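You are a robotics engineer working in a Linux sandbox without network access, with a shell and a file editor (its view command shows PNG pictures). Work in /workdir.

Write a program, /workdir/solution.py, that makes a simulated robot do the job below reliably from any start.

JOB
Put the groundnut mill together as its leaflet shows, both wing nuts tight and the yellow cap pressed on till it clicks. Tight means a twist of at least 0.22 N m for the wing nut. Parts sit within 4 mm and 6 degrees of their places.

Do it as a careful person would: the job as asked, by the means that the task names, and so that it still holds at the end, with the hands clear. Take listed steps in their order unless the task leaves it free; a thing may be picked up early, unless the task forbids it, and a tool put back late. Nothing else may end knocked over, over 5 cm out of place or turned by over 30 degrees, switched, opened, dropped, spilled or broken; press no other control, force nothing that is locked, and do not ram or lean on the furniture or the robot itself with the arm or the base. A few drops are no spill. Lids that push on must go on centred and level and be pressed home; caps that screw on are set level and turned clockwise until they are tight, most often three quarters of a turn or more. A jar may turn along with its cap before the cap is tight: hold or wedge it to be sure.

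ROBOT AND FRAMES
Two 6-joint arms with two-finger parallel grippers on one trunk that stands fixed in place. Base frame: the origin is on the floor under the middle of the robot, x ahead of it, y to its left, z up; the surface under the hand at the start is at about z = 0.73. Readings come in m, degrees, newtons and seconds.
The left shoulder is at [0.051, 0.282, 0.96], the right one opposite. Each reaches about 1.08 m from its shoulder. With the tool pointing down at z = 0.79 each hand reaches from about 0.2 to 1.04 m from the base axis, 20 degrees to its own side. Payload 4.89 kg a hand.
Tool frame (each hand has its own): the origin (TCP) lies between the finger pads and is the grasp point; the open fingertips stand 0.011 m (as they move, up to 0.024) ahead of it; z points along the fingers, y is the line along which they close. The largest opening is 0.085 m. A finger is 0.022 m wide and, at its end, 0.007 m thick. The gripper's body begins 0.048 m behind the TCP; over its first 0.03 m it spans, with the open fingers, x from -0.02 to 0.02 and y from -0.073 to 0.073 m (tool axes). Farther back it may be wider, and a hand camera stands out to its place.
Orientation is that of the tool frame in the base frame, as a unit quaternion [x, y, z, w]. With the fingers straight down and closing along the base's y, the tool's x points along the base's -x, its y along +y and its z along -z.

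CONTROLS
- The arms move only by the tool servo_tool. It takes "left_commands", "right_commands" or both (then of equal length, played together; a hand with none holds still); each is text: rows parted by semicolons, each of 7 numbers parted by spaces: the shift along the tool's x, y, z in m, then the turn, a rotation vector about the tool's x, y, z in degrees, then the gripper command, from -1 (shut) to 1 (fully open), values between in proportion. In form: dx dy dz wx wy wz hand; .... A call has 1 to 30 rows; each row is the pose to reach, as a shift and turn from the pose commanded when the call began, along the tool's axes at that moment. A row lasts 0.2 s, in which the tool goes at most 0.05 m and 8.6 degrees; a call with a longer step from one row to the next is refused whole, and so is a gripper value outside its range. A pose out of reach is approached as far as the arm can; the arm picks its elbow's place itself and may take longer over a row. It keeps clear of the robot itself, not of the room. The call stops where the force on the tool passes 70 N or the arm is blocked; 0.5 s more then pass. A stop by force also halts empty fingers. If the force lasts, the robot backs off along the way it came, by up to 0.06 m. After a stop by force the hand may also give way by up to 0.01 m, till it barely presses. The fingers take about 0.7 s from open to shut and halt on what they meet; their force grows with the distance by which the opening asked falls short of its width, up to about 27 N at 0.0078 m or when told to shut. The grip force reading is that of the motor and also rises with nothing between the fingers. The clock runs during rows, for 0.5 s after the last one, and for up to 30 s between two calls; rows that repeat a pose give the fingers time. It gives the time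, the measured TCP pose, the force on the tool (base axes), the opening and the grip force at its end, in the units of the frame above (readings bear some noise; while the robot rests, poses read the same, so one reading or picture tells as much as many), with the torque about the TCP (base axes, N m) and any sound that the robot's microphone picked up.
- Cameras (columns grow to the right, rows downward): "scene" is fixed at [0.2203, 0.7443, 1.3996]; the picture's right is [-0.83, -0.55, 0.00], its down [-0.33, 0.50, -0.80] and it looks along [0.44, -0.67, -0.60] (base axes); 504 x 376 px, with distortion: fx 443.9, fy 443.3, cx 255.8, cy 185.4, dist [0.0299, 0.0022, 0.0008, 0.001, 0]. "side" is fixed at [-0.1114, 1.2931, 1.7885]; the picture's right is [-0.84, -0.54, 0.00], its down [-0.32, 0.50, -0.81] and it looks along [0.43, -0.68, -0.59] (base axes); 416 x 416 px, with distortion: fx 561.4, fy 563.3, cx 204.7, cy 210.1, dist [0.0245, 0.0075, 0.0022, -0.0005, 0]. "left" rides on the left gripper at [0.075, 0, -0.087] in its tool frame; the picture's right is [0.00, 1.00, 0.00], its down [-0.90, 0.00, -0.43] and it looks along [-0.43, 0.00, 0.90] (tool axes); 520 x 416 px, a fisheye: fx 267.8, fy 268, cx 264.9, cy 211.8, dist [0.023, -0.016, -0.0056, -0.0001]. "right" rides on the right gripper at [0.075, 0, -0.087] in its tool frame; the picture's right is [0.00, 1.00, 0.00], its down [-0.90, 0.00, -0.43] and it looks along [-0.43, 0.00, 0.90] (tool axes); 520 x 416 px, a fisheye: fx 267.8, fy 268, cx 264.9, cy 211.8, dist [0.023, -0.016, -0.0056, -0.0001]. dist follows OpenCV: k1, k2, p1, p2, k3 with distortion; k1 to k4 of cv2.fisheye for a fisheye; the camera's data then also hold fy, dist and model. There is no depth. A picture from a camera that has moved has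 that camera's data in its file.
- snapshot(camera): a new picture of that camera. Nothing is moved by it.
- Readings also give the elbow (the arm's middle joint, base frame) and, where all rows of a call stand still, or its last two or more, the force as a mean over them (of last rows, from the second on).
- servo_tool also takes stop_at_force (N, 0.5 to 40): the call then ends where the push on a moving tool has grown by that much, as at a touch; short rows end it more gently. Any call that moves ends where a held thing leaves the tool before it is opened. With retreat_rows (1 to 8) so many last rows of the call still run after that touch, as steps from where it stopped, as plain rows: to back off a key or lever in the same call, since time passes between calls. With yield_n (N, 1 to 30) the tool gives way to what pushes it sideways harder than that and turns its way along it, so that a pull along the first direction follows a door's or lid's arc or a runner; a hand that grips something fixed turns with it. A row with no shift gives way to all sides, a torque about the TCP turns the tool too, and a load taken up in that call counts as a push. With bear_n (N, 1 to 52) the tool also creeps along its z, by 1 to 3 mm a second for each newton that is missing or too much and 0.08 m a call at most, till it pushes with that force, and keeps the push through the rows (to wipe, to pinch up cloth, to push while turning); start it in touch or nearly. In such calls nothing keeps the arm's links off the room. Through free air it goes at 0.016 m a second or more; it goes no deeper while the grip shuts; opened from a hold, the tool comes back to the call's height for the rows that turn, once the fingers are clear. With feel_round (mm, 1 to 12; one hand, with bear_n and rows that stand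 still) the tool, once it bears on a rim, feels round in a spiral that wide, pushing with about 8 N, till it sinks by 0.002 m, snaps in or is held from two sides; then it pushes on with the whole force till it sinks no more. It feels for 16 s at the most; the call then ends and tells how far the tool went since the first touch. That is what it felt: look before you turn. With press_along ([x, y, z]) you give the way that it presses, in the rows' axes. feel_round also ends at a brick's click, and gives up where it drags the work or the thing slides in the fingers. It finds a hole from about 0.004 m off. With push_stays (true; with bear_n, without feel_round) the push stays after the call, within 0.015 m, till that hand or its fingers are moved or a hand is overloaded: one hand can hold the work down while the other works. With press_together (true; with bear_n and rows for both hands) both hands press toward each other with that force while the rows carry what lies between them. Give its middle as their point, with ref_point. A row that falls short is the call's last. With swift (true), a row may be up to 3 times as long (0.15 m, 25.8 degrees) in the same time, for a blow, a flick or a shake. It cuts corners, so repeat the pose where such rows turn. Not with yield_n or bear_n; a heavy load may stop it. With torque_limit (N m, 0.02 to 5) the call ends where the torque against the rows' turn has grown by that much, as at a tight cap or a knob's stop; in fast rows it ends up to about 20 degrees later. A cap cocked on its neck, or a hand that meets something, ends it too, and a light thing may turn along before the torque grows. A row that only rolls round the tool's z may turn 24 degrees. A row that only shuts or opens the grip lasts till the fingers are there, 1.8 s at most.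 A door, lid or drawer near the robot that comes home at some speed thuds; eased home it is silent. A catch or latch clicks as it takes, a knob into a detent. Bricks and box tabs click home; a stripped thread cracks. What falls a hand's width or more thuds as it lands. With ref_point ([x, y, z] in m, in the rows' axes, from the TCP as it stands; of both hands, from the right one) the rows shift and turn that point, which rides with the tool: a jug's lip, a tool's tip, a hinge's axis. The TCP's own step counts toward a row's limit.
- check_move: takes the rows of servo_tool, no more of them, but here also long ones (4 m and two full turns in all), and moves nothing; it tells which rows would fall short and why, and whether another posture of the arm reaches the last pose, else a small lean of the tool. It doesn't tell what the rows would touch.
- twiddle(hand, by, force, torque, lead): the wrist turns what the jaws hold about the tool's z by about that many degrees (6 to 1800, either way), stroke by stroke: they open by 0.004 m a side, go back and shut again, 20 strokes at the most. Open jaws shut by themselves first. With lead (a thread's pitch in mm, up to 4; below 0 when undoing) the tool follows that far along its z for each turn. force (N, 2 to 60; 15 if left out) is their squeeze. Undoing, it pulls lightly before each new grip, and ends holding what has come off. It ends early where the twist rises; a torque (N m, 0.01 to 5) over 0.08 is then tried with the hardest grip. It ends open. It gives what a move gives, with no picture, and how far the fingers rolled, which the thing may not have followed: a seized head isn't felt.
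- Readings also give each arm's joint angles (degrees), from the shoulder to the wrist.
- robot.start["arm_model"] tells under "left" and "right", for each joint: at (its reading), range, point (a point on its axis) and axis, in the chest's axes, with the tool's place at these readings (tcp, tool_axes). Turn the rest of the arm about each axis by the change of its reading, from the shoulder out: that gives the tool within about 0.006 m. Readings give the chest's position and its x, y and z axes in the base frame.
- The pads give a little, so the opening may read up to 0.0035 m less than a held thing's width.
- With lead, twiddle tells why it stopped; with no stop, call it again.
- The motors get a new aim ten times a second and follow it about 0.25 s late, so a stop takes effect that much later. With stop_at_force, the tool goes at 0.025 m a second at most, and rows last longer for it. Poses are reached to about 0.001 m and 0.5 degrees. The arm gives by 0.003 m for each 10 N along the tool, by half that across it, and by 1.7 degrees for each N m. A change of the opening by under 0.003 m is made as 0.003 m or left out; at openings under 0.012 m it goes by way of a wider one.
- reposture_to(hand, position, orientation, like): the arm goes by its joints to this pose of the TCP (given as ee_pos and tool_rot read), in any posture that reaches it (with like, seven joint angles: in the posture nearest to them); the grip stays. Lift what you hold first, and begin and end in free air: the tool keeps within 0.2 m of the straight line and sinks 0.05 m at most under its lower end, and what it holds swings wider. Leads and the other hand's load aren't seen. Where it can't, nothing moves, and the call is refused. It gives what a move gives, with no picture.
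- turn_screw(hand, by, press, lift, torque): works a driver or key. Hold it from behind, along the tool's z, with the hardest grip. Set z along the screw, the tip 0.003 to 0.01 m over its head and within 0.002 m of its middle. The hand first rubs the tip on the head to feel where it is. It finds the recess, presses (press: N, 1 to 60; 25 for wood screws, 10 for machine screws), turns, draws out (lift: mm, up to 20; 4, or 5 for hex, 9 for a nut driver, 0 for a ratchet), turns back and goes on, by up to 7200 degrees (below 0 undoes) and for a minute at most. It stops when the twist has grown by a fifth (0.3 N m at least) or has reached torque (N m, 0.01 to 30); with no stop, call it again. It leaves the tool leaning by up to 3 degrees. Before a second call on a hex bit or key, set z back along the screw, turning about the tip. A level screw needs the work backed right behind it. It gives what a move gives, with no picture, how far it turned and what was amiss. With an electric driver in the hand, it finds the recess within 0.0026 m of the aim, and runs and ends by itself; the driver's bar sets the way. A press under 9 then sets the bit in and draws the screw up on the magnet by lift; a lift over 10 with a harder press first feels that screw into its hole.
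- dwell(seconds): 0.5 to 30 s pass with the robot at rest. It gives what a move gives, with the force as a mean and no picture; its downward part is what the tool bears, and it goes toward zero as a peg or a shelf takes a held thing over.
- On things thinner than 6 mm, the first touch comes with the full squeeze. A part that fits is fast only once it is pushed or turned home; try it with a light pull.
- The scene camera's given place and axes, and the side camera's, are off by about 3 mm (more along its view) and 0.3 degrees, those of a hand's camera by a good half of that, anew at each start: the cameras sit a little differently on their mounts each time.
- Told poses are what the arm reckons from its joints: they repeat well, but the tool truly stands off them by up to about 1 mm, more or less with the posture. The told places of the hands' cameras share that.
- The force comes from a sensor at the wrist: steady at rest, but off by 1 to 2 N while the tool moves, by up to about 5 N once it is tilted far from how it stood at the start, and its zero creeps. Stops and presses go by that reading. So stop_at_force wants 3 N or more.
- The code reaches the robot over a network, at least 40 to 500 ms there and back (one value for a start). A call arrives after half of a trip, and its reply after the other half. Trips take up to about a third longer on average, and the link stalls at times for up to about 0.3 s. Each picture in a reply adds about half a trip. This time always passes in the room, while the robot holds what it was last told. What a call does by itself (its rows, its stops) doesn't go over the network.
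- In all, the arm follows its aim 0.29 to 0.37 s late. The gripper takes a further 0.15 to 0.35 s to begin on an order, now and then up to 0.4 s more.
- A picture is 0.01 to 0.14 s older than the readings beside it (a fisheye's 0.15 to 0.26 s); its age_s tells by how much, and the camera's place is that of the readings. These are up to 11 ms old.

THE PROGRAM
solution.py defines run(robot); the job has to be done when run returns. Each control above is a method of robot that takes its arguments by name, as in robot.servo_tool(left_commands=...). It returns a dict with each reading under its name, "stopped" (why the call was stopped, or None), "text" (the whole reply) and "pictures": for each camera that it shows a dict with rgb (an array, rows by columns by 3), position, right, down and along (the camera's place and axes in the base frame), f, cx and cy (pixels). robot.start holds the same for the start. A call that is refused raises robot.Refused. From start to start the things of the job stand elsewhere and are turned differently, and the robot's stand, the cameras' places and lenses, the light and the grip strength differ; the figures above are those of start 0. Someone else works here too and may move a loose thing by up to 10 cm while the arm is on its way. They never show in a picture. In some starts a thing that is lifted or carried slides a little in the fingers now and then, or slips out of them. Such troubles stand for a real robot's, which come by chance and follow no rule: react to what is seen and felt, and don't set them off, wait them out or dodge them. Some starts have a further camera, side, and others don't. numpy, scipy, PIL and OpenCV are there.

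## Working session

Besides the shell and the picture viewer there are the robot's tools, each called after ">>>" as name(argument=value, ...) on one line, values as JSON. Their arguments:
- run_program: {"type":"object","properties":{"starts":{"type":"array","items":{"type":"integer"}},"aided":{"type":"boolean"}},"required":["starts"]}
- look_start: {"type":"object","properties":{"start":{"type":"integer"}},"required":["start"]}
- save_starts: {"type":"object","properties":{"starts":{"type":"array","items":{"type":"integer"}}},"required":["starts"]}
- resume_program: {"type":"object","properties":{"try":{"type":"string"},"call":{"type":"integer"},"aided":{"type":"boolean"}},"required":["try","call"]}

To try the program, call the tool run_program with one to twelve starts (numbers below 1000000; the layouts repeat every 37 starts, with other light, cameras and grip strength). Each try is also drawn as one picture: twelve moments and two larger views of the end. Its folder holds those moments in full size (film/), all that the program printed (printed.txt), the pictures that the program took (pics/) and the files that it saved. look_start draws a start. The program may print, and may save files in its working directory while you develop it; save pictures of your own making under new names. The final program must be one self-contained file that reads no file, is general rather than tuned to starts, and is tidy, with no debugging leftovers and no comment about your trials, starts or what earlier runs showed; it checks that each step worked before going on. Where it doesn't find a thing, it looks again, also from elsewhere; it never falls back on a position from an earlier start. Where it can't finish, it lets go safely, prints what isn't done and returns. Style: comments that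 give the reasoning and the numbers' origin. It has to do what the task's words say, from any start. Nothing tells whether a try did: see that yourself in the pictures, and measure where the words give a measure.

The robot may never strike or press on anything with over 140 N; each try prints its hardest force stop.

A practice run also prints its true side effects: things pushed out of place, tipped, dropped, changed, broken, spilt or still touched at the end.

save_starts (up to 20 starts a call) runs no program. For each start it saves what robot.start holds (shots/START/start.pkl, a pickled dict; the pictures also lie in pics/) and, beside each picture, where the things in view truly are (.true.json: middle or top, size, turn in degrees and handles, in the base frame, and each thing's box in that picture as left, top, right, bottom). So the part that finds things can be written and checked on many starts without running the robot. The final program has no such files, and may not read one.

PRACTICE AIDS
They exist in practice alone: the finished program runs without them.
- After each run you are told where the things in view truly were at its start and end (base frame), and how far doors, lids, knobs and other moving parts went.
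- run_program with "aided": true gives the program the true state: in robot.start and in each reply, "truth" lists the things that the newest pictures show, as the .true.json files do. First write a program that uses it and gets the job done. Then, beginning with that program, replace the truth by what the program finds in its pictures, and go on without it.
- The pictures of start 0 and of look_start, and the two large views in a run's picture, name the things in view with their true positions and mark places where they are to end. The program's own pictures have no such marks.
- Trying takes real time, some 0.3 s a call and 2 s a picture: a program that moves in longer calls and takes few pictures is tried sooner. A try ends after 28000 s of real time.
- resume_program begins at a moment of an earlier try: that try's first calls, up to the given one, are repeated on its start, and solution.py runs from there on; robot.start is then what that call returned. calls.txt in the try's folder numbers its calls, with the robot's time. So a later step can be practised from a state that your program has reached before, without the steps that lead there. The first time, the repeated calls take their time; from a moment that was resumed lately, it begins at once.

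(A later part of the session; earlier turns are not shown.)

```bash
cd /workdir && sed -n 1,400p src/i_job.py
```

```text
# ----------------------------------------------------------------------------------------- the job

# Where the hands look over the table from: x, y, yaw and pitch. At this height they clear all that stands on it.
# At a yaw near 150 the camera is on the hand's far side and sees behind the mill.
STATIONS = {'left': [(0.64, 0.50, 0, 0), (0.78, 0.48, 0, 15), (0.72, 0.38, 80, 0), (0.80, 0.24, 150, 0),
                     (0.76, 0.20, 0, 15), (0.72, 0.14, -80, 0), (0.62, 0.18, 0, 0)],
            'right': [(0.64, -0.12, 0, 0), (0.78, -0.15, 0, 15), (0.71, -0.01, 80, 0), (0.70, -0.13, -80, 0),
                      (0.755, -0.11, -140, 0)]}
STATION_HEIGHT = 1.05
LARGEST_FIRST = [PLATE, BRIDGE, HOPPER, PAN, BURR, CRANK, WORM, SPINDLE, BUSH, CAP, NUT, SPACER]
PITCH = 0.0013  # of the posts' thread
WINGS_FREE = 0.048  # an opening at which the fingers pass round a wing nut
NUDGE = np.array((0.0004, 0.0004, 0.5))  # along x and y, and about z: about the play of a bar on the posts
CAP_HOME = 0.2318  # the cap's top over the table, once it has clicked
TIGHT_NUT = 0.34  # N m; the task asks for 0.22, and the wrist's reading is good to about 0.04


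class Job:
    def __init__(self, robot):
        self.arms = [Arm(robot, 'left'), Arm(robot, 'right')]
        self.done = 0  # how many of the seats are finished
        self.mill, self.loose, self.holder = [], [], []  # the mill begins with its base
        self.surfaces = np.empty((0, 3))  # of all other things
        self.area = None  # where the parts lay at first, which is certain to be table
        self.first_look = [], []  # the views and the parts of the first survey
        self.mirages, self.hemmed_in = [], []
        self.active = self.studied_by = self.taken_from = None
        self.seat_in_doubt = False
        self.surveys = self.setbacks = self.detours = 0
        self.random = np.random.default_rng(0)

    @property
    def parts(self):
        return self.mill + self.loose + self.holder

    @property
    def seat(self):
        return SEATS[self.done]

    def mounted(self, kind):
        return next(p for p in self.mill if p.kind is kind)

    def relief(self, *without, also=(), scatter=0.004):
        """All that stands on the table. Stereo points are sparse and scatter, so they are widened."""
        surfaces = [self.surfaces + scatter * way for way in (X, -X, Y, -Y)]
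        return Relief(*surfaces, *[p.skin for p in self.parts if p not in without], *also)

    def future_mill(self, until=len(SEATS)):
        return [apply(self.mill[0].pose @ shift(seat.x, 0, seat.z), seat.kind.skin) for seat in SEATS[self.done:until]]

    def park(self, arm):
        pose = shift(*WAITING * (1, arm.side, 1)) @ DOWN
        if length((arm.pose - pose)[:3, 3]) > 0.01:
            arm.travel(pose, self.relief())

    def use(self, arm):
        """Only one arm works at a time; the other waits out of its way."""
        if arm is not self.active:
            self.park(next(other for other in self.arms if other is not arm))
            self.active = arm

    def arm_for(self, point):
        """The working arm, unless the other one reaches the point better."""
        return max(self.arms, key=lambda arm: min(arm.spare(shift(*point) @ DOWN), 0.02) + 0.005 * (arm is self.active))

    # Seeing

    def survey(self):
        """Looks over the table with both hands, each time from other places. The views come in pairs, for stereo."""
        views, relief = [], self.relief()
        offset = self.random.uniform(-0.03, 0.03, 2) * (self.surveys > 0)
        for arm in sorted(self.arms, key=lambda a: a is not self.active):
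            self.use(arm)
            for x, y, yaw, pitch in STATIONS[arm.name]:
                pose = shift(*offset + (x, y), STATION_HEIGHT) @ turn(UP, yaw) @ turn(Y, -pitch) @ DOWN
                arm.travel(pose, relief)
                views.append(arm.look())
                arm.follow([shift(x=0.04) @ pose], BRISK)
                views.append(arm.look())
            if not self.surveys:
                calibrate([view for view in views if view.arm is arm])
        self.surveys += 1
        note('survey', views=views)  #dbg
        self.take_stock(views)

    def take_stock(self, views):
        """Finds the mill, the loose parts and everything else on the table."""
        surfaces, views = without_strays(map_surfaces(views)), views[::2]
        self.find_mill(views, surfaces)
        self.find_loose(views, surfaces)
        # The parts' models are more exact than the stereo points on them, which scatter by some millimetres.
        near_parts = Relief(*[p.skin for p in self.parts], *self.future_mill()).height(surfaces, ROOMY)
        self.surfaces = without_strays(surfaces[(near_parts < TABLE + 0.001) | (surfaces[:, 2] > near_parts + 0.03)])
        if self.area is None and len(self.loose) > len(SEATS) / 2:
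            self.area = Delaunay([p.middle[:2] for p in self.parts])
            self.first_look = views, [Part(p.kind, p.pose) for p in self.parts]
            for part in self.loose:
                part.studied = is_upright(part)  # as it was laid out
        if self.area is None:
            raise Retry('the parts are not to be seen')
        self.hemmed_in = list(filter(self.will_be_hemmed_in, neighbours(self.mill[0], self.loose)))
        self.studied_by = None
        note('found', job=self)  #dbg

    def find_mill(self, views, surfaces):
        if self.mill and self.refit_mill(best_views(self.mill[0], views, 4), 0.003):
            return
        found = find_parts([BASE], views, [], surfaces)
        if not found:
            raise Retry('the base is not to be seen')
        if not self.mill:
            self.mill = found
        else:
            both_ways = [found[0].pose @ turn(UP, yaw) for yaw in (0, 180)]
            self.move_mill(min(both_ways, key=lambda pose: angle_between(pose, self.mill[0].pose)))

    def find_loose(self, views, surfaces):
        for view, part in itertools.product(views, self.mill[1:]):
            view.screen(part)
        kept = [part for part in self.loose if is_still_there(part, views, self.parts)]
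        needed = collections.Counter(seat.kind for seat in SEATS[len(self.mill) - 1:])
        missing = needed - collections.Counter(part.kind for part in kept)
        found = find_parts(sorted(missing.elements(), key=LARGEST_FIRST.index), views, self.mill + self.holder + kept, surfaces,
                           self.area is not None, [part for part in self.loose if part not in kept], self.doubt)
        self.loose = kept + found
        for cap in (part for part in self.loose if part.kind is CAP and self.area is not None):
            cap.pose = right_way_up(cap, views)
        self.holder = [find_holder(p, views)[1] for p in found if p.kind is SPINDLE and is_upright(p)] or self.holder

    def doubt(self, part):
        """What speaks against a match: that it has been tried in vain, or that its colour was there from the start,
        unless it can be a part that was overlooked then."""
        def refutations(match):
            return sum(m.kind is match.kind and length(m.middle - match.middle) < 0.01 for m in self.mirages)

        views, parts = self.first_look
        seen_then = sum(p.kind is part.kind and not refutations(p) for p in parts)
        one_missed = seen_then < sum(seat.kind is part.kind for seat in SEATS)
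        overlooked = one_missed and (is_upright(part) or part.kind is SPACER)
        colour = colour_share(part, best_views(part, views, 4), neighbours(part, parts, 0.15))
        return 0.1 * refutations(part) + 0.6 * (not overlooked) * max(0, colour - 0.25)

    def refute(self, part, why='is not where it was'):
        self.loose.remove(part)
        self.mirages.append(part)
        return Retry(f'the {part.kind.name} {why}')

    def will_be_hemmed_in(self, part):
        """Whether there will be no good grip on a part when its turn comes, because the mill has grown in the way."""
        its_turn = max(k for k, seat in enumerate(SEATS) if seat.kind is part.kind)
        relief = self.relief(*self.loose, also=self.future_mill(its_turn))
        return not any(grip.cost < 5 for grip in find_grips(self.arms, part, relief, grip_poses(part)))

    def move_mill(self, base_pose):
        move = base_pose @ inverse(self.mill[0].pose)
        for part in self.mill:
            part.pose = move @ part.pose

    def refit_mill(self, views, play):
        base = Part(BASE, self.mill[0].pose)
        support = fit(base, views, (play, play, 0, 0, 0, 400 * play), self.mill[1:])
        if support > SEEN:
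            even_out(base, views, (0.001, 0.001, 0, 0, 0, 0.4), self.mill[1:])
        note('mill', part=base, views=views, support=support, before=self.mill[0].pose)  #dbg
        if support > SEEN:  #dbg
            self.move_mill(base.pose)
        return support > SEEN

    def refit(self, part, views, play, frame=None):
        """Fits a known part anew, and returns whether the views show it. A loose hexagon is tried at three turns."""
        yaws = (0, 20, -20) if part.kind.period == 60 and play[5] > 1 and is_standing(part) else (0,)
        tries = [Part(part.kind, part.pose @ turn(UP, yaw)) for yaw in yaws]
        support, seen = best_fit(tries, views, play, neighbours(part, self.parts), frame)
        note('refit', part=seen, views=views, support=support, before=part.pose)  #dbg
        if not is_shown(seen, views, support):
            return False
        part.pose = right_way_up(seen, views) if part.kind is CAP else seen.pose
        return True

    def look_round(self, arm, point):
        """Two views from opposite sides of a point, so that what the camera's mount is off by cancels out.

        After a setback they are other sides.
        """
        self.use(arm)
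        way, relief = np.copysign(1, arm.posture(arm.pose)[2]), self.relief()
        roll = way * (85, 125, 50)[self.setbacks % 3]
        pose = arm.drawn_in(point, roll)
        swept = np.vstack([apply(pose @ turn(UP, a), hand_points(OPEN)[::5]) for a in range(0, 360, 20)])
        arm.travel(arm.drawn_in(pose[:3, 3] + max(0, relief.lift(swept, ROOMY) + 0.012) * UP, roll), relief)
        views = [arm.look()]
        arm.roll(180 * way)
        return views + [arm.look()]

    def study_mill(self, arm):
        """Measures the mill with the arm that is to work on it: each arm has its own small errors."""
        top = max(p.skin[:, 2].max() for p in self.mill)
        views = self.look_round(arm, np.r_[self.mill[0].pose[:2, 3], top + 0.045])
        self.studied_by = None
        if not self.refit_mill(views, 0.002):
            raise Retry('the base is not where it was')
        # The bush, the spindle and the cap have play; the latest of them marks the axis and hides the one before.
        for guide in [p for p in self.mill if p.kind in (BUSH, SPINDLE, CAP)][-1:]:
            play = 0.0007, 0.0007, 0, 0, 0, guide.kind.period / 60
            if self.refit(guide, views, play):
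                even_out(guide, views, play, neighbours(guide, self.mill))
        self.studied_by = arm
        return views

    def study_toppled(self, part):
        views = self.look_round(self.arm_for(part.middle + 0.1 * UP), part.middle + 0.07 * UP)
        support, seen = best_look_alike(part, views, neighbours(part, self.parts))
        note('toppled', part=seen, views=views, support=support, before=part.pose)  #dbg
        if not is_shown(seen, views, support):
            raise self.refute(part)
        part.pose, part.studied = raised(seen.pose, max(0, TABLE - seen.skin[:, 2].min())), True
        if part.kind is CAP:
            part.pose = right_way_up(part, views)

    def check_load(self, arm, view):
        """Measures how the part is held. It can slide along the pads, swing between them and spin about its own axis."""
        held, kind = arm.held, arm.load.kind
        frame = shift(*apply(arm.pose, arm.pinch))
        across, along = arm.pose[:3, 1], held.pose[:3, 2]
        frame[:3, :3] = np.column_stack([unit(np.cross(across, along)), across, np.cross(unit(np.cross(across, along)), across)])
        play = np.array((0.001, 0.0003, 0.001, 0.15, 1.0, 0.7 * (kind.period > 0 and kind is not SPINDLE)))
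        slid = Part(kind, held.pose)
        support = fit(held, [view], play, self.mill, frame, wide=False)
        wide_support = fit(slid, [view], 3.5 * play, self.mill, frame)
        note('load', part=slid if wide_support > support + 0.08 else held, views=[view], support=support, before=arm.held.pose, arm=arm, why='%.2f' % wide_support)  #dbg
        # A wide search gains up to 0.07 by chance.
        if wide_support > support + 0.08:
            support, held = wide_support, slid
        if support < 0.45 and not is_shown(held, [view], support):
            raise Retry(f'the {kind.name} has shifted in the fingers')
        arm.load.pose = inverse(arm.pose) @ held.pose

    def check_base(self, view, held):
        """Makes sure that the mill has not been moved meanwhile; the load may hide much of it."""
        base = Part(BASE, self.mill[0].pose)
        support = fit(base, [view], (0.001, 0.001, 0, 0, 0, 0.3), [*self.mill[1:], held])
        note('target', part=base, views=[view], support=support, before=self.mill[0].pose)  #dbg
        if support < 0.7 * SEEN or length(base.middle - self.mill[0].middle) > 0.0045:
            raise Retry('the base is not where it was')

    def find_on_mill(self, views, near):
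        """The part that the views show in the present seat or caught above it, or None.

        Without a pose to start near, each of its turns is tried.
        """
        seat = self.seat
        pose, others = self.seat_pose(seat, near), self.mill[:self.done + 1]
        yaws = range(0, seat.kind.period, 20) if near is None and seat.kind in (NUT, CRANK) else (0,)
        least = SEEN if seat.kind.colour == 'dark' or seat.kind is SPINDLE else 0.3  # the brighter parts show over 0.35

        def best(rises, tilt):
            tries = [Part(seat.kind, raised(pose, rise) @ turn(UP, yaw)) for yaw in yaws for rise in rises]
            play = 0.0007, 0.0007, 0.0015, tilt, tilt, 6 * (seat.kind.period > 0)
            support, part = max(((fit(p, views, play, others, p.pose), p) for p in tries), key=lambda f: f[0])
            note('seated', part=part, views=views, support=support, before=pose, colour=float(colour_share(part, views)), through=float(seen_through(part, views, others)))  #dbg
            sure = support > 0.45 or support > max(least, seen_through(part, views, others))
            return support * (sure and is_shown(part, views, support)), part

        support, part = best((0, -THREAD / 2, -THREAD) if near is None and seat.kind is NUT else (0,), 0)
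        if support < 0.42:
            caught = best([*np.subtract(seat.entries, seat.z), *np.arange(0.008, seat.entries[0] - seat.z, 0.008)], 3)
            if caught[0] > max(support, SEEN) + 0.1:
                support, part = caught
        return part if support else None

    def check_seat(self, arm, near=None):
        """Returns whether the present seat's part is on the mill. If it is caught above its seat it counts as loose."""
        part = self.find_on_mill(self.study_mill(arm), near)
        del self.mill[self.done + 1:]
        self.seat_in_doubt = False
        if part is None:
            return False
        if part.pose[2, 3] > TABLE + self.seat.z + 0.004:
            self.loose.append(part)
        else:
            rise = part.pose[2, 3] - TABLE - self.seat.z if part.kind is NUT else 0
            self.mill.append(Part(part.kind, raised(self.seat_pose(self.seat, part.pose), rise)))
        return True

    # Handling

    def grips(self, part, rough=False):
        """Grips on a part. The working arm is preferred; after setbacks chance has a say, so that they do not repeat."""
        if any(burdens(other, part) for other in neighbours(part, self.loose, 0.15)):
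            return []
        grips = find_grips(self.arms, part, self.relief(part), grip_poses(part, rough))
        if rough and not grips:
            grips = self.tight_grips(part, part)
        return [grip._replace(cost=grip.cost + 0.7 * (grip.arm is not self.active) + self.setbacks * self.random.random() / 2)
                for grip in grips]

    def tight_grips(self, part, *without):
        """The last resort: grips with little to spare, to which the hand has to feel its way down."""
        poses = [*grip_poses(part, pitches=FINE_PITCHES), *end_grip_poses(part)]
        return find_grips(self.arms, part, self.relief(*without, scatter=0), poses)

    def take(self, part, planner, for_mill=False):
        """Plans, looks at the part from just over the grip, plans again if it lies otherwise, and takes it.

        Returns the plan, or None if there is none.
        """
        if not part.studied and (part.kind in SQUAT or not is_standing(part)):
            self.study_toppled(part)
        for _ in range(6):
            plan = planner(part)
            if plan is None:
                return None
            grip, arm = plan.grip, plan.grip.arm
            note('plan', plan=plan, part=part)  #dbg
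            if for_mill and self.studied_by is not arm:
                self.study_mill(arm)
                continue
            self.use(arm)
            arm.travel(raised(grip.pose, grip.hover), self.relief(), grip.opening)
            before, middle = part.pose, part.middle
            if not self.refit(part, [arm.look()], (0.002, 0.002, 0, 0, 0, rest_play(part, 0.002)[5]), rest_frame(part)):
                raise self.refute(part)
            # The spindle's flats are hard to see; the width of the grip will tell how they stand.
            if length(part.middle - middle) < 0.003 and angle_between(part.pose, before) < (22 if part.kind is SPINDLE else 3.5):
                break
        else:
            raise self.refute(part)
        if part.kind is SPINDLE and is_upright(part):
            part.pose = shift(*part.middle - middle) @ before
        pose = part.pose @ inverse(before) @ grip.pose
        self.close_on(arm, pose, part.kind, grip.width)
        self.loose.remove(part)
        if part.skin[:, 2].min() < TABLE + 2 * BOARD:
            self.taken_from = pose @ grip.held.pose
        arm.load = Part(part.kind, inverse(arm.pose) @ pose @ grip.held.pose)
        arm.load.pose[1, 3] = grip.held.pose[1, 3]  # the fingers centre it between them
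        if part.kind is SPINDLE and arm.opening > 0.014:  # 13.2 mm across its flats, 15.2 across its corners
            arm.load.pose = arm.load.pose @ turn(UP, 30)
        if grip.width == HOLDS[HOPPER].width:  # pads that lean across its curved rim raise its far side by 2 to 4 degrees
            arm.load.pose = swung(arm.pinch, 2.7, np.cross(arm.load.middle - arm.pinch, arm.load.pose[:3, 2])) @ arm.load.pose
        return plan

    def close_on(self, arm, pose, kind, width):
        """From over the pose down to it, and shuts the fingers."""
        opening = arm.asked
        arm.settle(raised(pose, arm.pose[2, 3] - pose[2, 3]))
        if arm.follow([pose], SLOW, stop_at_force=5) and arm.pose[2, 3] > pose[2, 3] + 0.003:
            raise Retry(f'the fingers came down on something at the {kind.name}')
        arm.set_fingers(0.0)
        if abs(arm.opening - width) > 0.004 or arm.opening < 0.0015:
            arm.set_fingers(opening)
            raise Retry(f'the fingers did not get the {kind.name}')

    def let_go(self, arm, opening=None):
        """Opens the fingers and lifts them clear. Returns the part, at the pose at which it was let go."""
        part, arm.load = arm.held, None
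        arm.set_fingers(opening or min(round(arm.opening + 0.014, 3), OPEN))
        arm.lift(0.025)
        return part

    def put_down(self, arm, goal, **guard):
        arm.travel(raised(goal, 0.02) @ inverse(arm.load.pose), self.relief(), **guard)
        arm.touch(0.035)
        part = self.let_go(arm)
        if lean(part.pose) < 12:
            part.pose = shift(*goal[:3, 3]) @ turn(UP, heading(goal[:3, 0]))
        self.loose.append(part)
        return part

    def put_back(self, arm):
        """Returns the load to where it was taken from, by touch; if it hangs on something, it is left there."""
        try:
            self.put_down(arm, self.taken_from, stop_at_force=12)
        except Retry:
            self.seat_in_doubt = True
            if arm.load:
                arm.touch(arm.foot + 0.01, SLOW)
                self.let_go(arm)
            raise

    def stage(self, part, keep_free=()):
        """Moves a part to a free spot within easy reach, and returns whether it could. The spindle stays in its holder."""
        def planner(part):
            reserved = self.relief(part, also=[*keep_free, *self.future_mill()])
            return plan_staging(self.grips(part, rough=part.kind not in BARS), part, self.relief(part), reserved, self.area)

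        plan = None if part.kind is SPINDLE and is_upright(part) else self.take(part, planner)
        if plan and lean(self.put_down(plan.grip.arm, plan.goal).pose) > 0.1:
            self.survey()
        return plan is not None or part.kind in BARS and self.drag(part)

    def drag(self, bar):
        """Slides a bar that cannot be taken at its hub, and returns whether it could. It is too heavy to be lifted by an eye."""
        plan = self.take(bar, lambda part: plan_dragging(self.grips(part, rough=True), part, self.relief(part), self.area))
        if plan:
            plan.grip.arm.bring([raised(plan.goal, 0.001)], SLOW, stop_at_force=12)
            self.loose.append(self.let_go(plan.grip.arm))
        return plan is not None
```

```bash
cd /workdir && sed -n 400,760p src/i_job.py
```

```text
        return plan is not None

    def make_room(self, part):
        """Moves the neighbour that keeps the hands from a part."""
        def blame(other):
            frees = bool(find_grips(self.arms, part, self.relief(part, other), grip_poses(part)))
            return not burdens(other, part), not frees, part.distance(other.skin).min()

        if self.tight_grips(part, *self.loose):
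            for other in sorted(neighbours(part, self.loose, 0.18), key=blame):
                if self.stage(other, [part.skin + 0.05 * way for way in (X, -X, Y, -Y)]):
                    return
        raise self.refute(part, 'cannot be taken')

    # Assembling

    def seat_pose(self, seat, near=None):
        """The seat's pose; with near, at that one of its turns which is nearest to that pose."""
        pose = self.mill[0].pose @ shift(seat.x, 0, seat.z)
        if seat.kind in (SPINDLE, *ON_HEXAGON, CAP):
            guide = self.mounted(BUSH if seat.kind is SPINDLE else SPINDLE).pose
            pose[:2, 3] = guide[:2, 3]
            if seat.kind is not SPINDLE:
                pose = pose @ turn(UP, wrap(yaw_of(guide) - yaw_of(pose), 60))
        if near is None:
            return pose
        off = yaw_of(near) - yaw_of(pose)
        period = 60 if seat.kind is CRANK else 0 if seat.kind is NUT else seat.kind.period
        return pose @ turn(UP, off - wrap(off, period) if period else off)

    def seating_plan(self, part, seat):
        # The crank goes on along the bridge, as the leaflet shows it.
        step = 180 if seat.kind is CRANK else 15 if seat.kind is NUT else seat.kind.period or 15
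        goals = [self.seat_pose(seat) @ turn(UP, yaw) for yaw in range(0, 360, step)]
        return plan_seating(self.grips(part), seat, goals, self.relief(part))

    def is_on_both_posts(self, arm):
        """An eye that is about 1 mm off stays on its post's tip and swings the bar between the pads, with too little force
        to feel; but the camera sees it. The bar goes on in two stages, because from 5 degrees on the other eye wedges."""
        for depth, most in ((0.004, 1.6), (0.007, 3.0)):
            if arm.foot > POST_TOP - depth + 0.0015:
                arm.touch(arm.foot - POST_TOP + depth, force=9)
            self.check_load(arm, arm.look())
            if lean(arm.held.pose) > most:
                return False
        return arm.foot < POST_TOP - 0.004

    def lower(self, arm, seat, goal, rise):
        """Lowers the held part by touch, and returns whether it got well past all its entries."""
        end, low_enough = seat.z + (rise if rise > 0.0015 else -0.004), seat.z + rise + 0.003
        is_bar = seat.kind in BARS
        through = POST_TOP if is_bar else max(low_enough, seat.entries[-1] - 0.02)
        # Each leg begins by making up for what the last one strayed.
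        for z in [*[entry + 0.004 for entry in seat.entries[1:]], POST_TOP - 0.004 if is_bar else end]:
            if arm.bring([raised(goal, z - seat.z)], CREEP, stop_at_force=4):
                break
        if is_bar and not self.is_on_both_posts(arm):
            return False
        twists = [15, -30, 45] if seat.kind in ON_HEXAGON else [0]
        for _ in range(8):
            note('lowered', foot=arm.foot, through=low_enough, arm=arm)  #dbg
            start = arm.foot
            if start < low_enough:
                return True
            if length((arm.held.pose - goal)[:2, 3]) > 0.009:  # it gives way in the fingers, and the hand follows it
                break
            if start > through:
                arm.press(8, 3, feel_round=4)
            if arm.foot > end + 0.001:
                arm.touch(arm.foot - end, force=4 if arm.foot > through else 8)
            if arm.foot > start - 0.003:
                if not twists or arm.foot < through:
                    break
                arm.lift(0.003)
                arm.swing(arm.held.pose, twists.pop(0))
                arm.touch(arm.foot - end)
        note('lowered', foot=arm.foot, through=through, arm=arm)  #dbg
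        return arm.foot < through

    def draw_off(self, arm, step, foot):
        """Lifts a part that did not go in, and returns whether it came free.

        A bar's eye locks on its post if it is pulled while it presses sideways or is cocked. So the hand first
        gives way by the step, then levels the bar about its upper end.
        """
        held = arm.held.pose
        place = shift(*held[:3, 3] + (*step[:2], 0)) @ turn(UP, step[2])
        eased, level = place @ shift(*-held[:3, 3]) @ held, place @ turn(UP, yaw_of(held))
        rises = POSTS[1] * np.sin(np.radians(lean(held))), foot - arm.foot
        return not arm.bring([eased, eased, raised(level, min(rises)), raised(level, rises[1])], CREEP, stop_at_force=12)

    def insert(self, seat, plan):
        arm, above = plan.grip.arm, seat.entries[0] + 0.008 - seat.z
        arm.travel(raised(self.seat_pose(seat, plan.goal), above) @ inverse(arm.load.pose), self.relief())
        self.seat_in_doubt = True
        nudge = np.zeros(3)
        for attempt in range(8 if seat.kind in BARS else 4):
            view = arm.look()
            self.check_load(arm, view)
            if seat.kind is not HOPPER:  # which hides all that is under it
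                self.check_base(view, arm.held)
            # A part that has swung far between the pads is taken anew, or the hand would stand otherwise than planned.
            if attempt and angle_between(arm.load.pose, plan.grip.held.pose) > 12:
                break
            goal = shift(*nudge[:2]) @ self.seat_pose(seat, plan.goal) @ turn(UP, nudge[2])
            arm.settle(raised(goal, above) @ inverse(arm.load.pose))
            free = arm.level_push
            if self.lower(arm, seat, goal, plan.rise):
                return
            # The chamfers push the part the way that it has to go; 1.5 N and 0.1 N m are clear signs.
            step = np.clip((arm.level_push - free) / (1.5, 1.5, 0.1), -1, 1) * NUDGE
            nudge += step + self.random.uniform(-0.5, 0.5, 3) * NUDGE * (attempt > 1)
            note('nudge', why=f'{step / NUDGE} {nudge * (1000, 1000, 1)}')  #dbg
            if not self.draw_off(arm, step, seat.z + above):
                break
        raise Retry(f'the {seat.kind.name} does not go in')

    def is_caught(self, part):
        """Whether a loose part hangs above the present seat."""
        offset = (part.pose - self.seat_pose(self.seat))[:3, 3]
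        return part.kind is self.seat.kind and offset[2] > 0.004 and length(offset[:2]) < 0.02

    def ease_down(self, bar):
        """Presses on the upper end of a bar that is wedged on the posts (a pull would lock it); returns whether it slid home."""
        spot = max(apply(bar.pose, [(x, 0, bar.kind.height) for x in (-0.046, 0.046)]), key=lambda point: point[2])
        poses = [grip_pose(spot + 0.008 * UP, yaw_of(bar.pose) + yaw, pitch, 0.0) for yaw in (0, 180) for pitch in PITCHES]
        relief = self.relief(bar)
        grips = find_grips(self.arms, bar, relief, [(pose, bar.pose, 0.0, 0.0) for pose in poses])
        grip = min(grips, key=lambda g: g.cost, default=None)
        if grip is None:
            return False
        self.use(grip.arm)
        grip.arm.travel(grip.pose, self.relief(), 0.0)
        self.loose.remove(bar)
        self.seat_in_doubt = True
        room = -relief.lift(apply(grip.pose, hand_points(0.0)), TIGHT)
        grip.arm.touch(min(room, spot[2] - TABLE - self.seat.z - bar.kind.height + 0.008), force=32)
        grip.arm.lift(0.02)
        if not self.check_seat(grip.arm, bar.pose):
            raise Retry(f'the {bar.kind.name} is not in its seat')
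        return len(self.mill) > self.done + 1

    def fill(self, seat):
        """One move toward filling the seat: puts its part in, or brings that where it can be taken from."""
        def urgency(part):
            others = [p for p in self.loose if p.kind is not part.kind]
            return (not self.is_caught(part), not any(burdens(part, p) for p in neighbours(part, others, 0.15)),
                    min([1, *[p.distance(part.skin).min() for p in others]]))

        if seat.kind in BARS and any(self.ease_down(bar) for bar in list(filter(self.is_caught, self.loose))):
            return
        candidates = sorted((p for p in self.loose if p.kind is seat.kind), key=urgency)
        if not candidates:
            self.seat_in_doubt = True
            raise Retry(f'the {seat.kind.name} is not to be seen')
        for part in candidates:
            plan = self.take(part, lambda p: self.seating_plan(p, seat), for_mill=True)
            if plan:
                break
        else:
            self.detours += 1
            if self.detours % 4 == 0:
                raise Retry(f'there is no way to put the {seat.kind.name} in')
            if not any(self.stage(part) for part in candidates):
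                self.make_room(candidates[0])
            return
        arm = plan.grip.arm
        if self.is_caught(part) and not self.draw_off(arm, np.zeros(3), seat.entries[0] + 0.008):
            raise Retry(f'the {seat.kind.name} is stuck')
        self.insert(seat, plan)
        if seat.kind is CRANK:
            self.align_crank(arm, arm.held)
        part = self.let_go(arm, plan.grip.opening)
        if seat.kind in ON_HEXAGON:
            spindle = self.mounted(SPINDLE)
            spindle.pose = spindle.pose @ turn(UP, wrap(yaw_of(part.pose) - yaw_of(spindle.pose), 60))
        self.mill.append(Part(seat.kind, self.seat_pose(seat, part.pose)))
        if not self.check_seat(arm, part.pose):
            self.seat_in_doubt = True  # one look is not enough to gainsay the touch
            raise Retry(f'the {seat.kind.name} is not in its seat')

    def askew(self, crank):
        return wrap(yaw_of(crank.pose) - yaw_of(self.mill[0].pose), 180)

    def align_crank(self, arm, crank):
        """Turns the gripped crank along the bridge; a swing to both sides evens out the spindle's 8 degrees of play."""
        arm.swing(crank.pose, *np.subtract((7, -7, 0), self.askew(crank)))

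    def check_crank(self):
        """The crank spins freely, so it may have turned since it was put on. The fingers still reach its hub past the cap."""
        crank = self.mounted(CRANK)
        for _ in range(3):
            views = self.study_mill(self.active)
            tries = [Part(CRANK, crank.pose @ turn(UP, yaw)) for yaw in range(0, 360, 20)]
            support, seen = best_fit(tries, views, (0.0007, 0.0007, 0.0015, 0, 0, 6), neighbours(crank, self.mill), crank.pose)
            note('crank', part=seen, views=views, support=support, before=crank.pose, zero=float(self.askew(seen)))  #dbg
            if not is_shown(seen, views, support):
                break
            crank.pose = crank.pose @ turn(UP, yaw_of(seen.pose) - yaw_of(crank.pose))
            if abs(self.askew(crank)) < 3:
                return
            plan = plan_seating(self.grips(crank), SEATS[-2], [crank.pose @ turn(UP, -self.askew(crank))], self.relief(crank))
            if plan is None:
                break
            grip, arm = plan.grip, plan.grip.arm
            self.use(arm)
            arm.travel(raised(grip.pose, grip.hover), self.relief(), grip.opening)
            self.close_on(arm, grip.pose, CRANK, grip.width)
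            self.align_crank(arm, crank)
            arm.set_fingers(grip.opening)
            arm.lift(grip.hover)
            crank.pose = plan.goal
        raise Retry('the crank does not stand along the bridge')

    def tighten(self, nut):
        """Runs a wing nut down in half turns, then tightens it in small steps against the wrist's reading.

        At the edge of its reach the hand leans by a few degrees; the pads then rock on the nut like a universal joint.
        """
        hold, seated = HOLDS[NUT], TABLE + self.seat.z - THREAD
        arm = self.arm_for(nut.middle + 0.04 * UP)
        if arm is not self.studied_by:
            self.study_mill(arm)
        poses = [raised(nut.pose, 0.015) @ grip_pose((0, 0, hold.height), yaw, 0, hold.width) for yaw in hold.yaws]
        over = arm.leaned(max(poses, key=lambda p: (arm.posture(p)[2] < 160, arm.posture(p)[2])), fingertip(hold.width) - 0.003)
        if over is None:
            raise Retry('the wing nut is out of reach')
        arm.travel(over, self.relief(), round(hold.width + 2 * hold.gap, 3))
        self.seat_in_doubt = True
        self.close_on(arm, raised(over, 0.012 * np.sin(np.radians(lean(over))) - 0.015), NUT, hold.width)
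        turned, zero, lowest = 0.0, arm.twist, arm.pose[2, 3] + seated - nut.pose[2, 3] + 0.0005

        def regrip():
            """Half a turn back the wings stand as before."""
            arm.set_fingers(WINGS_FREE)
            arm.roll(-180, sink=arm.pose[2, 3] - lowest if turned > 500 else 0.0)
            arm.set_fingers(0.0)
            if abs(arm.opening - hold.width) > 0.004:
                arm.set_fingers(WINGS_FREE)
                raise Retry('the fingers lost the wing nut')

        # It is pressed lightly until the thread has caught, and turned more slowly toward the end.
        while turned < 3600:
            before = arm.posture(arm.pose)[2]
            if before < -15:
                regrip()
                continue
            stroke, pressing = min(180, before + 160), {'bear_n': 4} if turned < 500 else {}
            stopped = arm.roll(stroke, 22 if turned < 1500 else 9, PITCH * stroke / 360, torque_limit=0.12, **pressing)
            turned += before - arm.posture(arm.pose)[2]
            note('stroke', arm=arm, turned=turned, zero=zero)  #dbg
            if stopped and abs(arm.twist - zero) > 0.08:
                break
        for _ in range(60):
            if abs(arm.twist - zero) > TIGHT_NUT:
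                break
            if arm.posture(arm.pose)[2] < -MOST_ROLL + 4:
                regrip()
            arm.roll(3)
        tight = abs(arm.twist - zero) > TIGHT_NUT
        note('tight', arm=arm, zero=float(arm.twist - zero), turned=turned)  #dbg
        arm.set_fingers(WINGS_FREE)
        arm.lift(0.03)
        if not tight:
            raise Retry('the wing nut does not get tight')
        if not self.check_seat(arm) or self.mill[-1].pose[2, 3] > seated + 0.004:
            self.seat_in_doubt = True
            raise Retry('the wing nut is not down on the bridge')

    def press_cap(self, cap):
        """Presses the cap home with the shut fingertips; its catch takes about 14 N."""
        arm = self.active
        tips = cap.pose[:3, 3] + (CAP.height + 0.008) * UP
        over = arm.aimed(tips + fingertip(0) * UP, np.copysign(90, arm.posture(arm.pose)[2]))
        if arm.spare(over) < 0:
            # A leaning hand presses with its nearer finger, whose middle lies 5 mm off its own.
            over = arm.leaned(shift(*0.005 * arm.posture(over)[0]) @ over, fingertip(0))
        if over is None:
            raise Retry('the cap is out of reach')
        arm.travel(over, self.relief(), 0.0)
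        arm.touch(0.018)
        for force in (24, 34):
            arm.press(force, 10)
            top = apply(arm.pose, fingertip(0) * UP)[2] - TABLE
            note('pressed', arm=arm, clicked=arm.snapped, top=top)  #dbg
            if arm.snapped:
                break
        arm.lift(0.04)
        if not arm.snapped and abs(top - CAP_HOME) > 0.0015:
            self.seat_in_doubt = True
            raise Retry('the cap has not clicked')

    def advance(self):
        if len(self.mill) > self.done + 1:
            if self.seat.kind is NUT:
                self.tighten(self.mill[-1])
            elif self.seat.kind is CAP:
                self.press_cap(self.mill[-1])
                self.check_crank()
            self.done += 1
            self.setbacks = self.detours = 0
        # Once the pan has left its place there is room for what has to come out from behind the mill.
        elif self.done < 2 or not any(self.stage(part) for part in self.hemmed_in if part in self.loose):
            for arm in self.arms:
                arm.snapped = False
            self.fill(self.seat)

    def recover(self):
        """Frees the hands, and has a new look at the seat or at everything."""
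        for arm in self.arms:
            if arm.load:
                self.put_back(arm)
        if self.seat_in_doubt:
            arm = self.arm_for(self.seat_pose(self.seat)[:3, 3] + 0.05 * UP)
            try:
                if self.check_seat(arm):
                    return
            except Retry:
                self.survey()
                self.check_seat(arm)
                return
        self.survey()

    def run(self):
        step = self.survey
        step = resumed(self, step)  #dbg
        for _ in range(100):
            try:
                checkpoint(self, step)  #dbg
                step()
                if self.done == len(SEATS):
                    return
                step = self.advance
            except Retry as trouble:
                print(f'Trying again: {trouble}.')
                note('retry', why=str(trouble))  #dbg
                self.setbacks += 1
                if self.setbacks > 7:
                    raise GiveUp(trouble)
                step = self.recover
        raise GiveUp('it takes too many moves')

    def finish(self):
        """Puts down what a hand still holds, and takes both hands out of the way."""
        for arm in sorted(self.arms, key=lambda a: a is not self.active):
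            with contextlib.suppress(Retry):
                if arm.load:
                    self.put_back(arm)
            with contextlib.suppress(Retry):
                self.park(arm)


def run(robot):
    job = Job(robot)
    try:
        job.run()
        print('The mill is together.')
    except Exception as why:  # whatever it is, the hands have to let go and get clear
        log(traceback.format_exc())  #dbg
        print(f'Not done: {why}. Still to finish:', ', '.join(seat.kind.name for seat in SEATS[job.done:]))
    job.finish()
```

```bash
cd /workdir && cat src/g_arm.py
```

```text
# --------------------------------------------------------------------------------------- obstacles

TIGHT, SNUG, ROOMY = 0.003, 0.006, 0.015  # sideways margins


class Relief:
    """The height of what stands on the table, cell by cell.

    Each thing counts as a column down to the table, so a hand that is clear at some pose can also come
    and go straight from above.
    """
    CORNER, CELL, SIZE = np.array([0.0, -0.8]), 0.0015, np.array([900, 1200])

    def __init__(self, *clouds):
        points = np.vstack([np.empty((0, 3)), *clouds])
        self.tops = {0: np.full(self.SIZE, TABLE, np.float32)}
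        np.maximum.at(self.tops[0], self.cells(points), points[:, 2])

    def cells(self, points):
        return tuple(np.clip(((points[:, :2] - self.CORNER) / self.CELL).astype(int), 0, self.SIZE - 1).T)

    def height_map(self, margin):
        if margin not in self.tops:
            size = 2 * round(margin / self.CELL) + 1
            self.tops[margin] = cv2.dilate(self.tops[0], cv2.getStructuringElement(cv2.MORPH_ELLIPSE, (size, size)))
        return self.tops[margin]

    def height(self, points, margin):
        return self.height_map(margin)[self.cells(points)]

    def lift(self, points, margin):
        """How far the points have to rise to be clear; less than 0 if they are."""
        return (self.height(points, margin) - points[:, 2]).max()

    def exposure(self, points):
        """From 0 to 1, how much stands near each point that a falling part could knock over or be caught in."""
        return np.minimum((self.height(points, 2 * ROOMY) - TABLE) / 0.03, 1)


# -------------------------------------------------------------------------------------------- arms
# The links' sizes are those of robot.start['arm_model'].

UPPER_ARM, FOREARM = 0.425, 0.392
SPAN = 0.809  # shoulder to the forearm's end, with the elbow still bent by 16 degrees
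SLACK = 0.004  # by which a pose on the way may lie beyond that; of the angles below it stands for 3 degrees
WRIST = 0.242  # from the TCP back to the wrist
WRIST_AHEAD, WRIST_ASIDE = 0.100, 0.134  # from the forearm's end to the wrist
MOST_ROLL = 168  # the last joint ends at 175
MOST_FOLD = 48  # of the hand toward the forearm's side; at 58 degrees they touch, and the arm swerves to get clear
MOST_TILT = 63  # beyond this the wrist comes too near the table
WAITING = np.array((0.45, 0.5, 1.08))  # where the left hand is out of the way; the right one opposite
BRISK, STEADY, SLOW, CREEP = 0.04, 0.025, 0.005, 0.003  # per row of 0.2 s


def raised(pose, z):
    return shift(z=z) @ pose


def carried(opening, load):
    """The points of a hand and of what it holds, in the tool frame."""
    return np.vstack([hand_points(opening), *([load.skin] if load else [])])


def block(low, high):
    """Points on a block's faces, so close that the spindle's tip, widened by SNUG, cannot pass between them."""
    points = np.stack(np.meshgrid(*[np.linspace(a, b, 2 + int((b - a) / 0.0125)) for a, b in zip(low, high)]), -1).reshape(-1, 3)
    return points[((points == low) | (points == high)).any(axis=1)]


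def drum(low, high, radius):
    """Like block, for a cylinder along x."""
    points = block((low, -radius, -radius), (high, radius, radius))
    points[:, 1:] *= radius / np.maximum(length(points[:, 1:]), radius)[:, None]
    return points


ANY_OPENING = np.vstack([hand_points(0.0), hand_points(OPEN)])
# Solids round the forearm's front and the two wrist links, each from its outer joint; x runs along the link.
LINKS = block((-0.25, -0.07, -0.06), (0.047, 0.07, 0.0)), drum(-0.16, -0.03, 0.047), drum(-0.06, 0.095, 0.047)


class Arm:
    def __init__(self, robot, name):
        self.robot, self.name, self.side = robot, name, 1 if name == 'left' else -1
        self.shoulder = np.add(robot.start['chest position'], robot.start['arm_model'][name]['point'][0])
        self.wood, self.contrast = np.array([165.0, 125.0, 108.0]), 1.0  # as the hand's camera shows them
        self.asked = OPEN
        self.load = None  # the part in the fingers, its pose in the tool frame
        self.snapped = False
        self.read(robot.start)
        self.mount = inverse(self.pose) @ camera_pose(robot.start['pictures'][name])

    def read(self, reply):
        self.pose = shift(*reply[f'{self.name}_ee_pos'])
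        self.pose[:3, :3] = Rotation.from_quat(reply[f'{self.name}_tool_rot']).as_matrix()
        self.opening = np.clip(reply[f'{self.name}_grip_width'], 0, OPEN)
        self.twist = np.dot(reply[f'{self.name}_moment'], self.pose[:3, 2])
        self.level_push = np.r_[reply[f'{self.name}_force'][:2], reply[f'{self.name}_moment'][2]]  # along x and y, and about z
        self.snapped |= 'heard: snap' in reply['text']

    @property
    def held(self):
        return Part(self.load.kind, self.pose @ self.load.pose)

    @property
    def pinch(self):
        """Where the pads bear on a part, in the tool frame."""
        return (fingertip(self.opening) - 0.005) * UP

    @property
    def foot(self):
        """The height of the held part's foot over the table."""
        return self.held.pose[2, 3] - TABLE

    def look(self):
        return note_view(self, self.robot.snapshot(camera=self.name))  #dbg
        return View(self.robot.snapshot(camera=self.name)['pictures'][self.name], self)

    # What the arm can reach, and where its links are then

    def posture(self, pose):
        """The level direction of the arm's plane, the forearm's end, and the last joint's angle (anticlockwise)."""
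        z = pose[:3, 2]
        out = pose[:3, 3] - WRIST * z - self.shoulder
        facing = np.arctan2(out[1], out[0]) + self.side * np.arcsin(min(1, WRIST_ASIDE / length(out[:2])))
        ahead, left = np.array([np.cos(facing), np.sin(facing), 0]), np.array([-np.sin(facing), np.cos(facing), 0])
        link = unit(np.cross(z, left))
        end = self.shoulder + out - WRIST_AHEAD * link + self.side * WRIST_ASIDE * left
        return ahead, end, -np.degrees(np.arctan2(link @ pose[:3, 1], -link @ pose[:3, 0]))

    def spare(self, pose):
        """How much farther the arm could stretch at the pose; less than 0 if that is beyond one of its limits."""
        ahead, end, roll = self.posture(pose)
        fold = self.side * np.degrees(np.arcsin(np.cross(UP, ahead) @ pose[:3, 2]))
        degrees = min(MOST_ROLL - abs(roll), MOST_FOLD - fold, MOST_TILT - 180 + lean(pose))
        # The forearm's end keeps off the shoulder and the trunk, and the hand off the place where the other one waits.
        hand = apply(pose, [0 * UP, -WRIST * UP]) - WAITING * (1, -self.side, 1)
        gaps = (end - self.shoulder) @ ahead - 0.18, length(end[:2]) - 0.38, *length(hand[:, :2]) - 0.22
        limit = min(degrees * SLACK / 3, *gaps)
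        return limit if limit < 0 else SPAN - length(end - self.shoulder)

    def limbs(self, pose):
        """Points on the forearm and the wrist."""
        ahead, end, _ = self.posture(pose)
        out = end - self.shoulder
        span = min(length(out), SPAN)
        rise = np.arctan2(out[2], out @ ahead) + np.arccos((UPPER_ARM ** 2 + span ** 2 - FOREARM ** 2) / (2 * UPPER_ARM * span))
        elbow = self.shoulder + UPPER_ARM * (np.cos(rise) * ahead + np.sin(rise) * UP)
        left, wrist = np.cross(UP, ahead), apply(pose, -WRIST * UP)
        link = unit(np.cross(pose[:3, 2], left))
        frames = (end, unit(end - elbow), left), (wrist, link, left), (wrist, pose[:3, 2], link)
        return np.vstack([at + points @ (x, y, np.cross(x, y)) for points, (at, x, y) in zip(LINKS, frames)])

    def aimed(self, position, roll):
        """The pose with the fingers down at the position, rolled from the arm's plane."""
        facing = heading(self.posture(shift(*position) @ DOWN)[0])
        return shift(*position) @ turn(UP, facing + roll) @ DOWN

    def drawn_in(self, position, roll):
        """Like aimed, but nearer to the shoulder if the position is out of reach."""
        inward = unit((self.shoulder - position) * (1, 1, 0))
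        poses = (self.aimed(position + way * inward, roll) for way in np.arange(0, 0.5, 0.005))
        return next((pose for pose in poses if self.spare(pose) > 0.002), self.aimed(position, roll))

    def leaned(self, pose, pivot=0.0):
        """The pose, leaning outward as little as brings it within reach (a degree gains 4 mm), or None.

        It turns about the point that lies pivot ahead of the TCP.
        """
        about, axis = shift(*apply(pose, pivot * UP)), np.cross(self.posture(pose)[0], UP)
        poses = (about @ turn(axis, degrees) @ inverse(about) @ pose for degrees in range(25))
        return next((pose for pose in poses if self.spare(pose) >= 0), None)

    def over(self, pose, z):
        """The pose raised to the height z, or as near to it as the arm reaches."""
        poses = (raised(pose, rise) for rise in np.linspace(max(0, z - pose[2, 3]), 0, 12))
        return next((high for high in poses if self.spare(high) > -SLACK), pose)

    # Paths

    def split(self, pose):
        """Position, tilt (a level rotation vector) and yaw, the yaw counted as the last joint has to turn."""
        tilt = unit(np.cross(pose[:3, 2], UP)) * (180 - lean(pose))
        ahead, _, roll = self.posture(pose)
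        about = heading(ahead) + roll
        return np.r_[pose[:3, 3], tilt, about + wrap(heading(-(turn(tilt, -1) @ pose)[:3, 0]) - about)]

    def line(self, start, goal, pace):
        """Poses after start up to goal; a row may turn by 8.6 degrees."""
        a, b = self.split(start), self.split(goal)

        def divided(rows):
            return [shift(*p[:3]) @ turn(p[3:6], 1) @ turn(UP, p[6]) @ DOWN for p in np.linspace(a, b, rows + 1)]

        turned = 4 * max(itertools.starmap(angle_between, itertools.pairwise(divided(4))))
        return divided(1 + int(max(length((b - a)[:3]) / pace, turned / 7.8)))[1:]

    def bypasses(self, ends, relief):
        """Some places by way of which a load passes over bare table, neither near its front edge nor out of reach."""
        places = grid(ends.min(0) - 0.12 * (X + Y), ends.max(0) + 0.12 * (X + Y), 0.03)[:, :, 0].reshape(-1, 3)
        reach = max(0.8, *length((ends - self.shoulder)[:, :2]))
        places = places[(places[:, 0] > min(0.55, *ends[:, 0])) & (length((places - self.shoulder)[:, :2]) < reach)]
        exposures = [np.mean([relief.exposure(points) for points in np.linspace(places, end, 20)], axis=0) for end in ends]
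        costs = sum(length((places - end)[:, :2]) * (1 + 4 * exposure) for end, exposure in zip(ends, exposures))
        return places[np.argsort(costs)[:12:3]]

    def route(self, start, goal, relief, body, low):
        """Poses from above start to above goal at which the body's points clear the relief, or None.

        An empty hand stays high. A load stays low, and goes round things rather than over them.
        """
        level = (min if low else max)(start[2, 3], goal[2, 3])

        def least_height(pose):
            return pose[2, 3] + 0.012 + max(relief.lift(apply(pose, body), ROOMY), relief.lift(self.limbs(pose), ROOMY))

        def cleared(pose, least):
            high = self.over(raised(pose, least - pose[2, 3]), level)
            if self.spare(high) > -SLACK:
                return high
            for _ in range(3):
                high = self.leaned(raised(pose, least - pose[2, 3]))
                if high is None or least_height(high) < least + 0.002:
                    return high
                least = least_height(high)
            return None

        def by_way_of(place):
            first, second = length((ends - place)[:, :2])
            via = straight[round((len(straight) - 1) * first / (first + second))].copy()
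            via[:2, 3] = place[:2]
            return self.line(start, via, STEADY) + self.line(via, goal, STEADY)

        straight, ends = self.line(start, goal, STEADY), np.array([start[:3, 3], goal[:3, 3]])
        across, inward = unit(np.cross(ends[1] - ends[0], UP)), unit((self.shoulder - ends.mean(0)) * (1, 1, 0))
        places = [*ends.mean(0) + (0.1 * across, -0.1 * across, 0.08 * inward, 0.16 * inward)]
        routes = []
        for poses in itertools.chain([straight], map(by_way_of, [*self.bypasses(ends, relief), *places] if low else places)):
            poses = [start, *poses]
            # The arm rounds corners, so it rises a row early; and it does not dip between two obstacles.
            need = ndimage.maximum_filter1d([least_height(pose) for pose in poses], 3)
            need = np.minimum(np.maximum.accumulate(need), np.maximum.accumulate(need[::-1])[::-1])
            poses = list(map(cleared, poses, need))
            if all(pose is not None for pose in poses):
                if not low:
                    return poses
                track = np.array(poses)[:, :3, 3]
                routes.append(((track[:, 2] - level + 0.05 + 0.2 * relief.exposure(track)).sum(), poses))
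        return min(routes, key=lambda r: r[0])[1] if routes else None

    # Moves

    def send(self, steps, **options):
        """Plays steps that are given in the tool frame. Returns whether one of the options ended the call."""
        command, width = 2 * self.asked / OPEN - 1, self.opening
        rows = [(*T[:3, 3], *Rotation.from_matrix(T[:3, :3]).as_rotvec(degrees=True), command) for T in steps]
        text = '; '.join(' '.join(f'{value:.5f}' for value in row) for row in rows)
        try:
            reply = self.robot.servo_tool(**{f'{self.name}_commands': text}, **options)
        except self.robot.Refused as why:
            raise Retry(f'a move was refused ({why})')
        self.read(reply)
        note_call(self, steps, options, reply)  #dbg
        why = reply['stopped'] or ''
        if self.load and ('left the tool' in why or self.opening < 0.0015):
            kind, self.load = self.load.kind, None
            self.set_fingers(min(round(width + 0.014, 3), OPEN))  # lest they catch it again by some corner
            raise Retry(f'the {kind.name} slipped out of the fingers')
        if 'blocked' in why or 'its limit' in why:
            raise Retry(f'the {self.name} arm met something')
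        return bool(why)

    def follow(self, poses, pace, **options):
        """Goes through the poses, and returns whether it stopped at a touch.

        Steps are taken from the measured pose, so each call also makes up for what the last one missed.
        """
        rows = [row for a, b in itertools.pairwise([self.pose, *poses]) for row in self.line(a, b, pace)]
        rows += rows[-1:] * 2  # the arm is 0.3 s behind its aim, and a picture another 0.2 s
        while rows:
            # A row's turn is told as a rotation vector, which is unique only below half a turn.
            count = (np.cumsum(list(map(angle_between, [self.pose, *rows], rows[:30]))) < 175).sum()
            if self.send([inverse(self.pose) @ row for row in rows[:count]], **options):
                return True
            rows = rows[count:]
        short = length((self.pose - poses[-1])[:3, 3]) > 0.005
        if short and 'stop_at_force' not in options:  # a touch in the last rows is not always told
            raise Retry(f'the {self.name} arm fell short')
        return short

    def bring(self, poses, pace, **options):
        """Like follow, for poses of the held part."""
        return self.follow([pose @ inverse(self.load.pose) for pose in poses], pace, **options)

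    def travel(self, goal, relief, opening=OPEN, **guard):
        """Up, across and down to the goal; by touch where it comes down close beside something.

        An empty hand takes on the given opening once it is up.
        """
        def go(poses, pace, **options):
            if self.follow(poses, pace, **options):
                raise Retry(f'the {self.name} hand met something')

        shape = carried(round(self.opening, 3) if self.load else opening, self.load)
        poses = self.route(self.pose, goal, relief, shape if self.load else ANY_OPENING, self.load is not None)
        if poses is None:
            raise Retry(f'the {self.name} arm has no free way')
        if poses[0][2, 3] > self.pose[2, 3] + 0.003:
            go([self.over(self.pose, poses[0][2, 3]), poses[0]], STEADY, **guard)
        if not self.load:
            self.asked = opening
        go([*poses, self.over(goal, poses[-1][2, 3])], STEADY if self.load else BRISK, **guard)
        left = self.pose[2, 3] - goal[2, 3]
        close = np.clip(relief.lift(apply(goal, shape), SNUG) + 0.006, 0, max(0, left))
        if abs(left - close) > 0.002:
            go([raised(goal, close)], STEADY, **guard)
        if close > 0.002:
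            go([goal], SLOW, stop_at_force=8)

    def settle(self, goal):
        """The joints have about 0.5 mm of slack, so the hand comes to an exact pose from the same side each time."""
        back = self.over(shift(y=0.002 * self.side) @ goal, goal[2, 3] + 0.008)
        self.follow([back, back, self.over(goal, goal[2, 3] + 0.006), goal], STEADY)

    def lift(self, height):
        top = self.over(self.pose, self.pose[2, 3] + height)
        self.send([inverse(self.pose) @ row for row in self.line(self.pose, top, 0.01)])

    def touch(self, depth, pace=CREEP, force=4):
        """Straight down by depth; returns whether it met something on the way."""
        return self.follow([raised(self.pose, -depth)], pace, stop_at_force=force)

    def press(self, force, rows, **options):
        return self.send([np.eye(4)] * rows, bear_n=force, press_along=list(-self.pose[2, :3]), **options)

    def roll(self, degrees, pace=22, sink=0.0, **options):
        """Turns about the tool's z (clockwise, seen from above) and sinks meanwhile."""
        shares = np.linspace(0, 1, 1 + int(np.ceil(abs(degrees) / pace)))[1:]
        return self.send([shift(*-sink * s * self.pose[2, :3]) @ turn(UP, degrees * s) for s in (*shares, 1, 1)], **options)

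    def swing(self, pivot, *angles):
        """Turns about the z axis of the pivot, to each of the angles in turn."""
        grip = inverse(pivot) @ self.pose
        for a, b in itertools.pairwise((0, *angles)):
            self.follow([pivot @ turn(UP, angle) @ grip for angle in np.linspace(a, b, 2 + int(abs(b - a) / 5))[1:]], STEADY)

    def set_fingers(self, opening):
        if opening != self.asked:
            self.asked = opening
            self.send([np.eye(4)] * 4)
```

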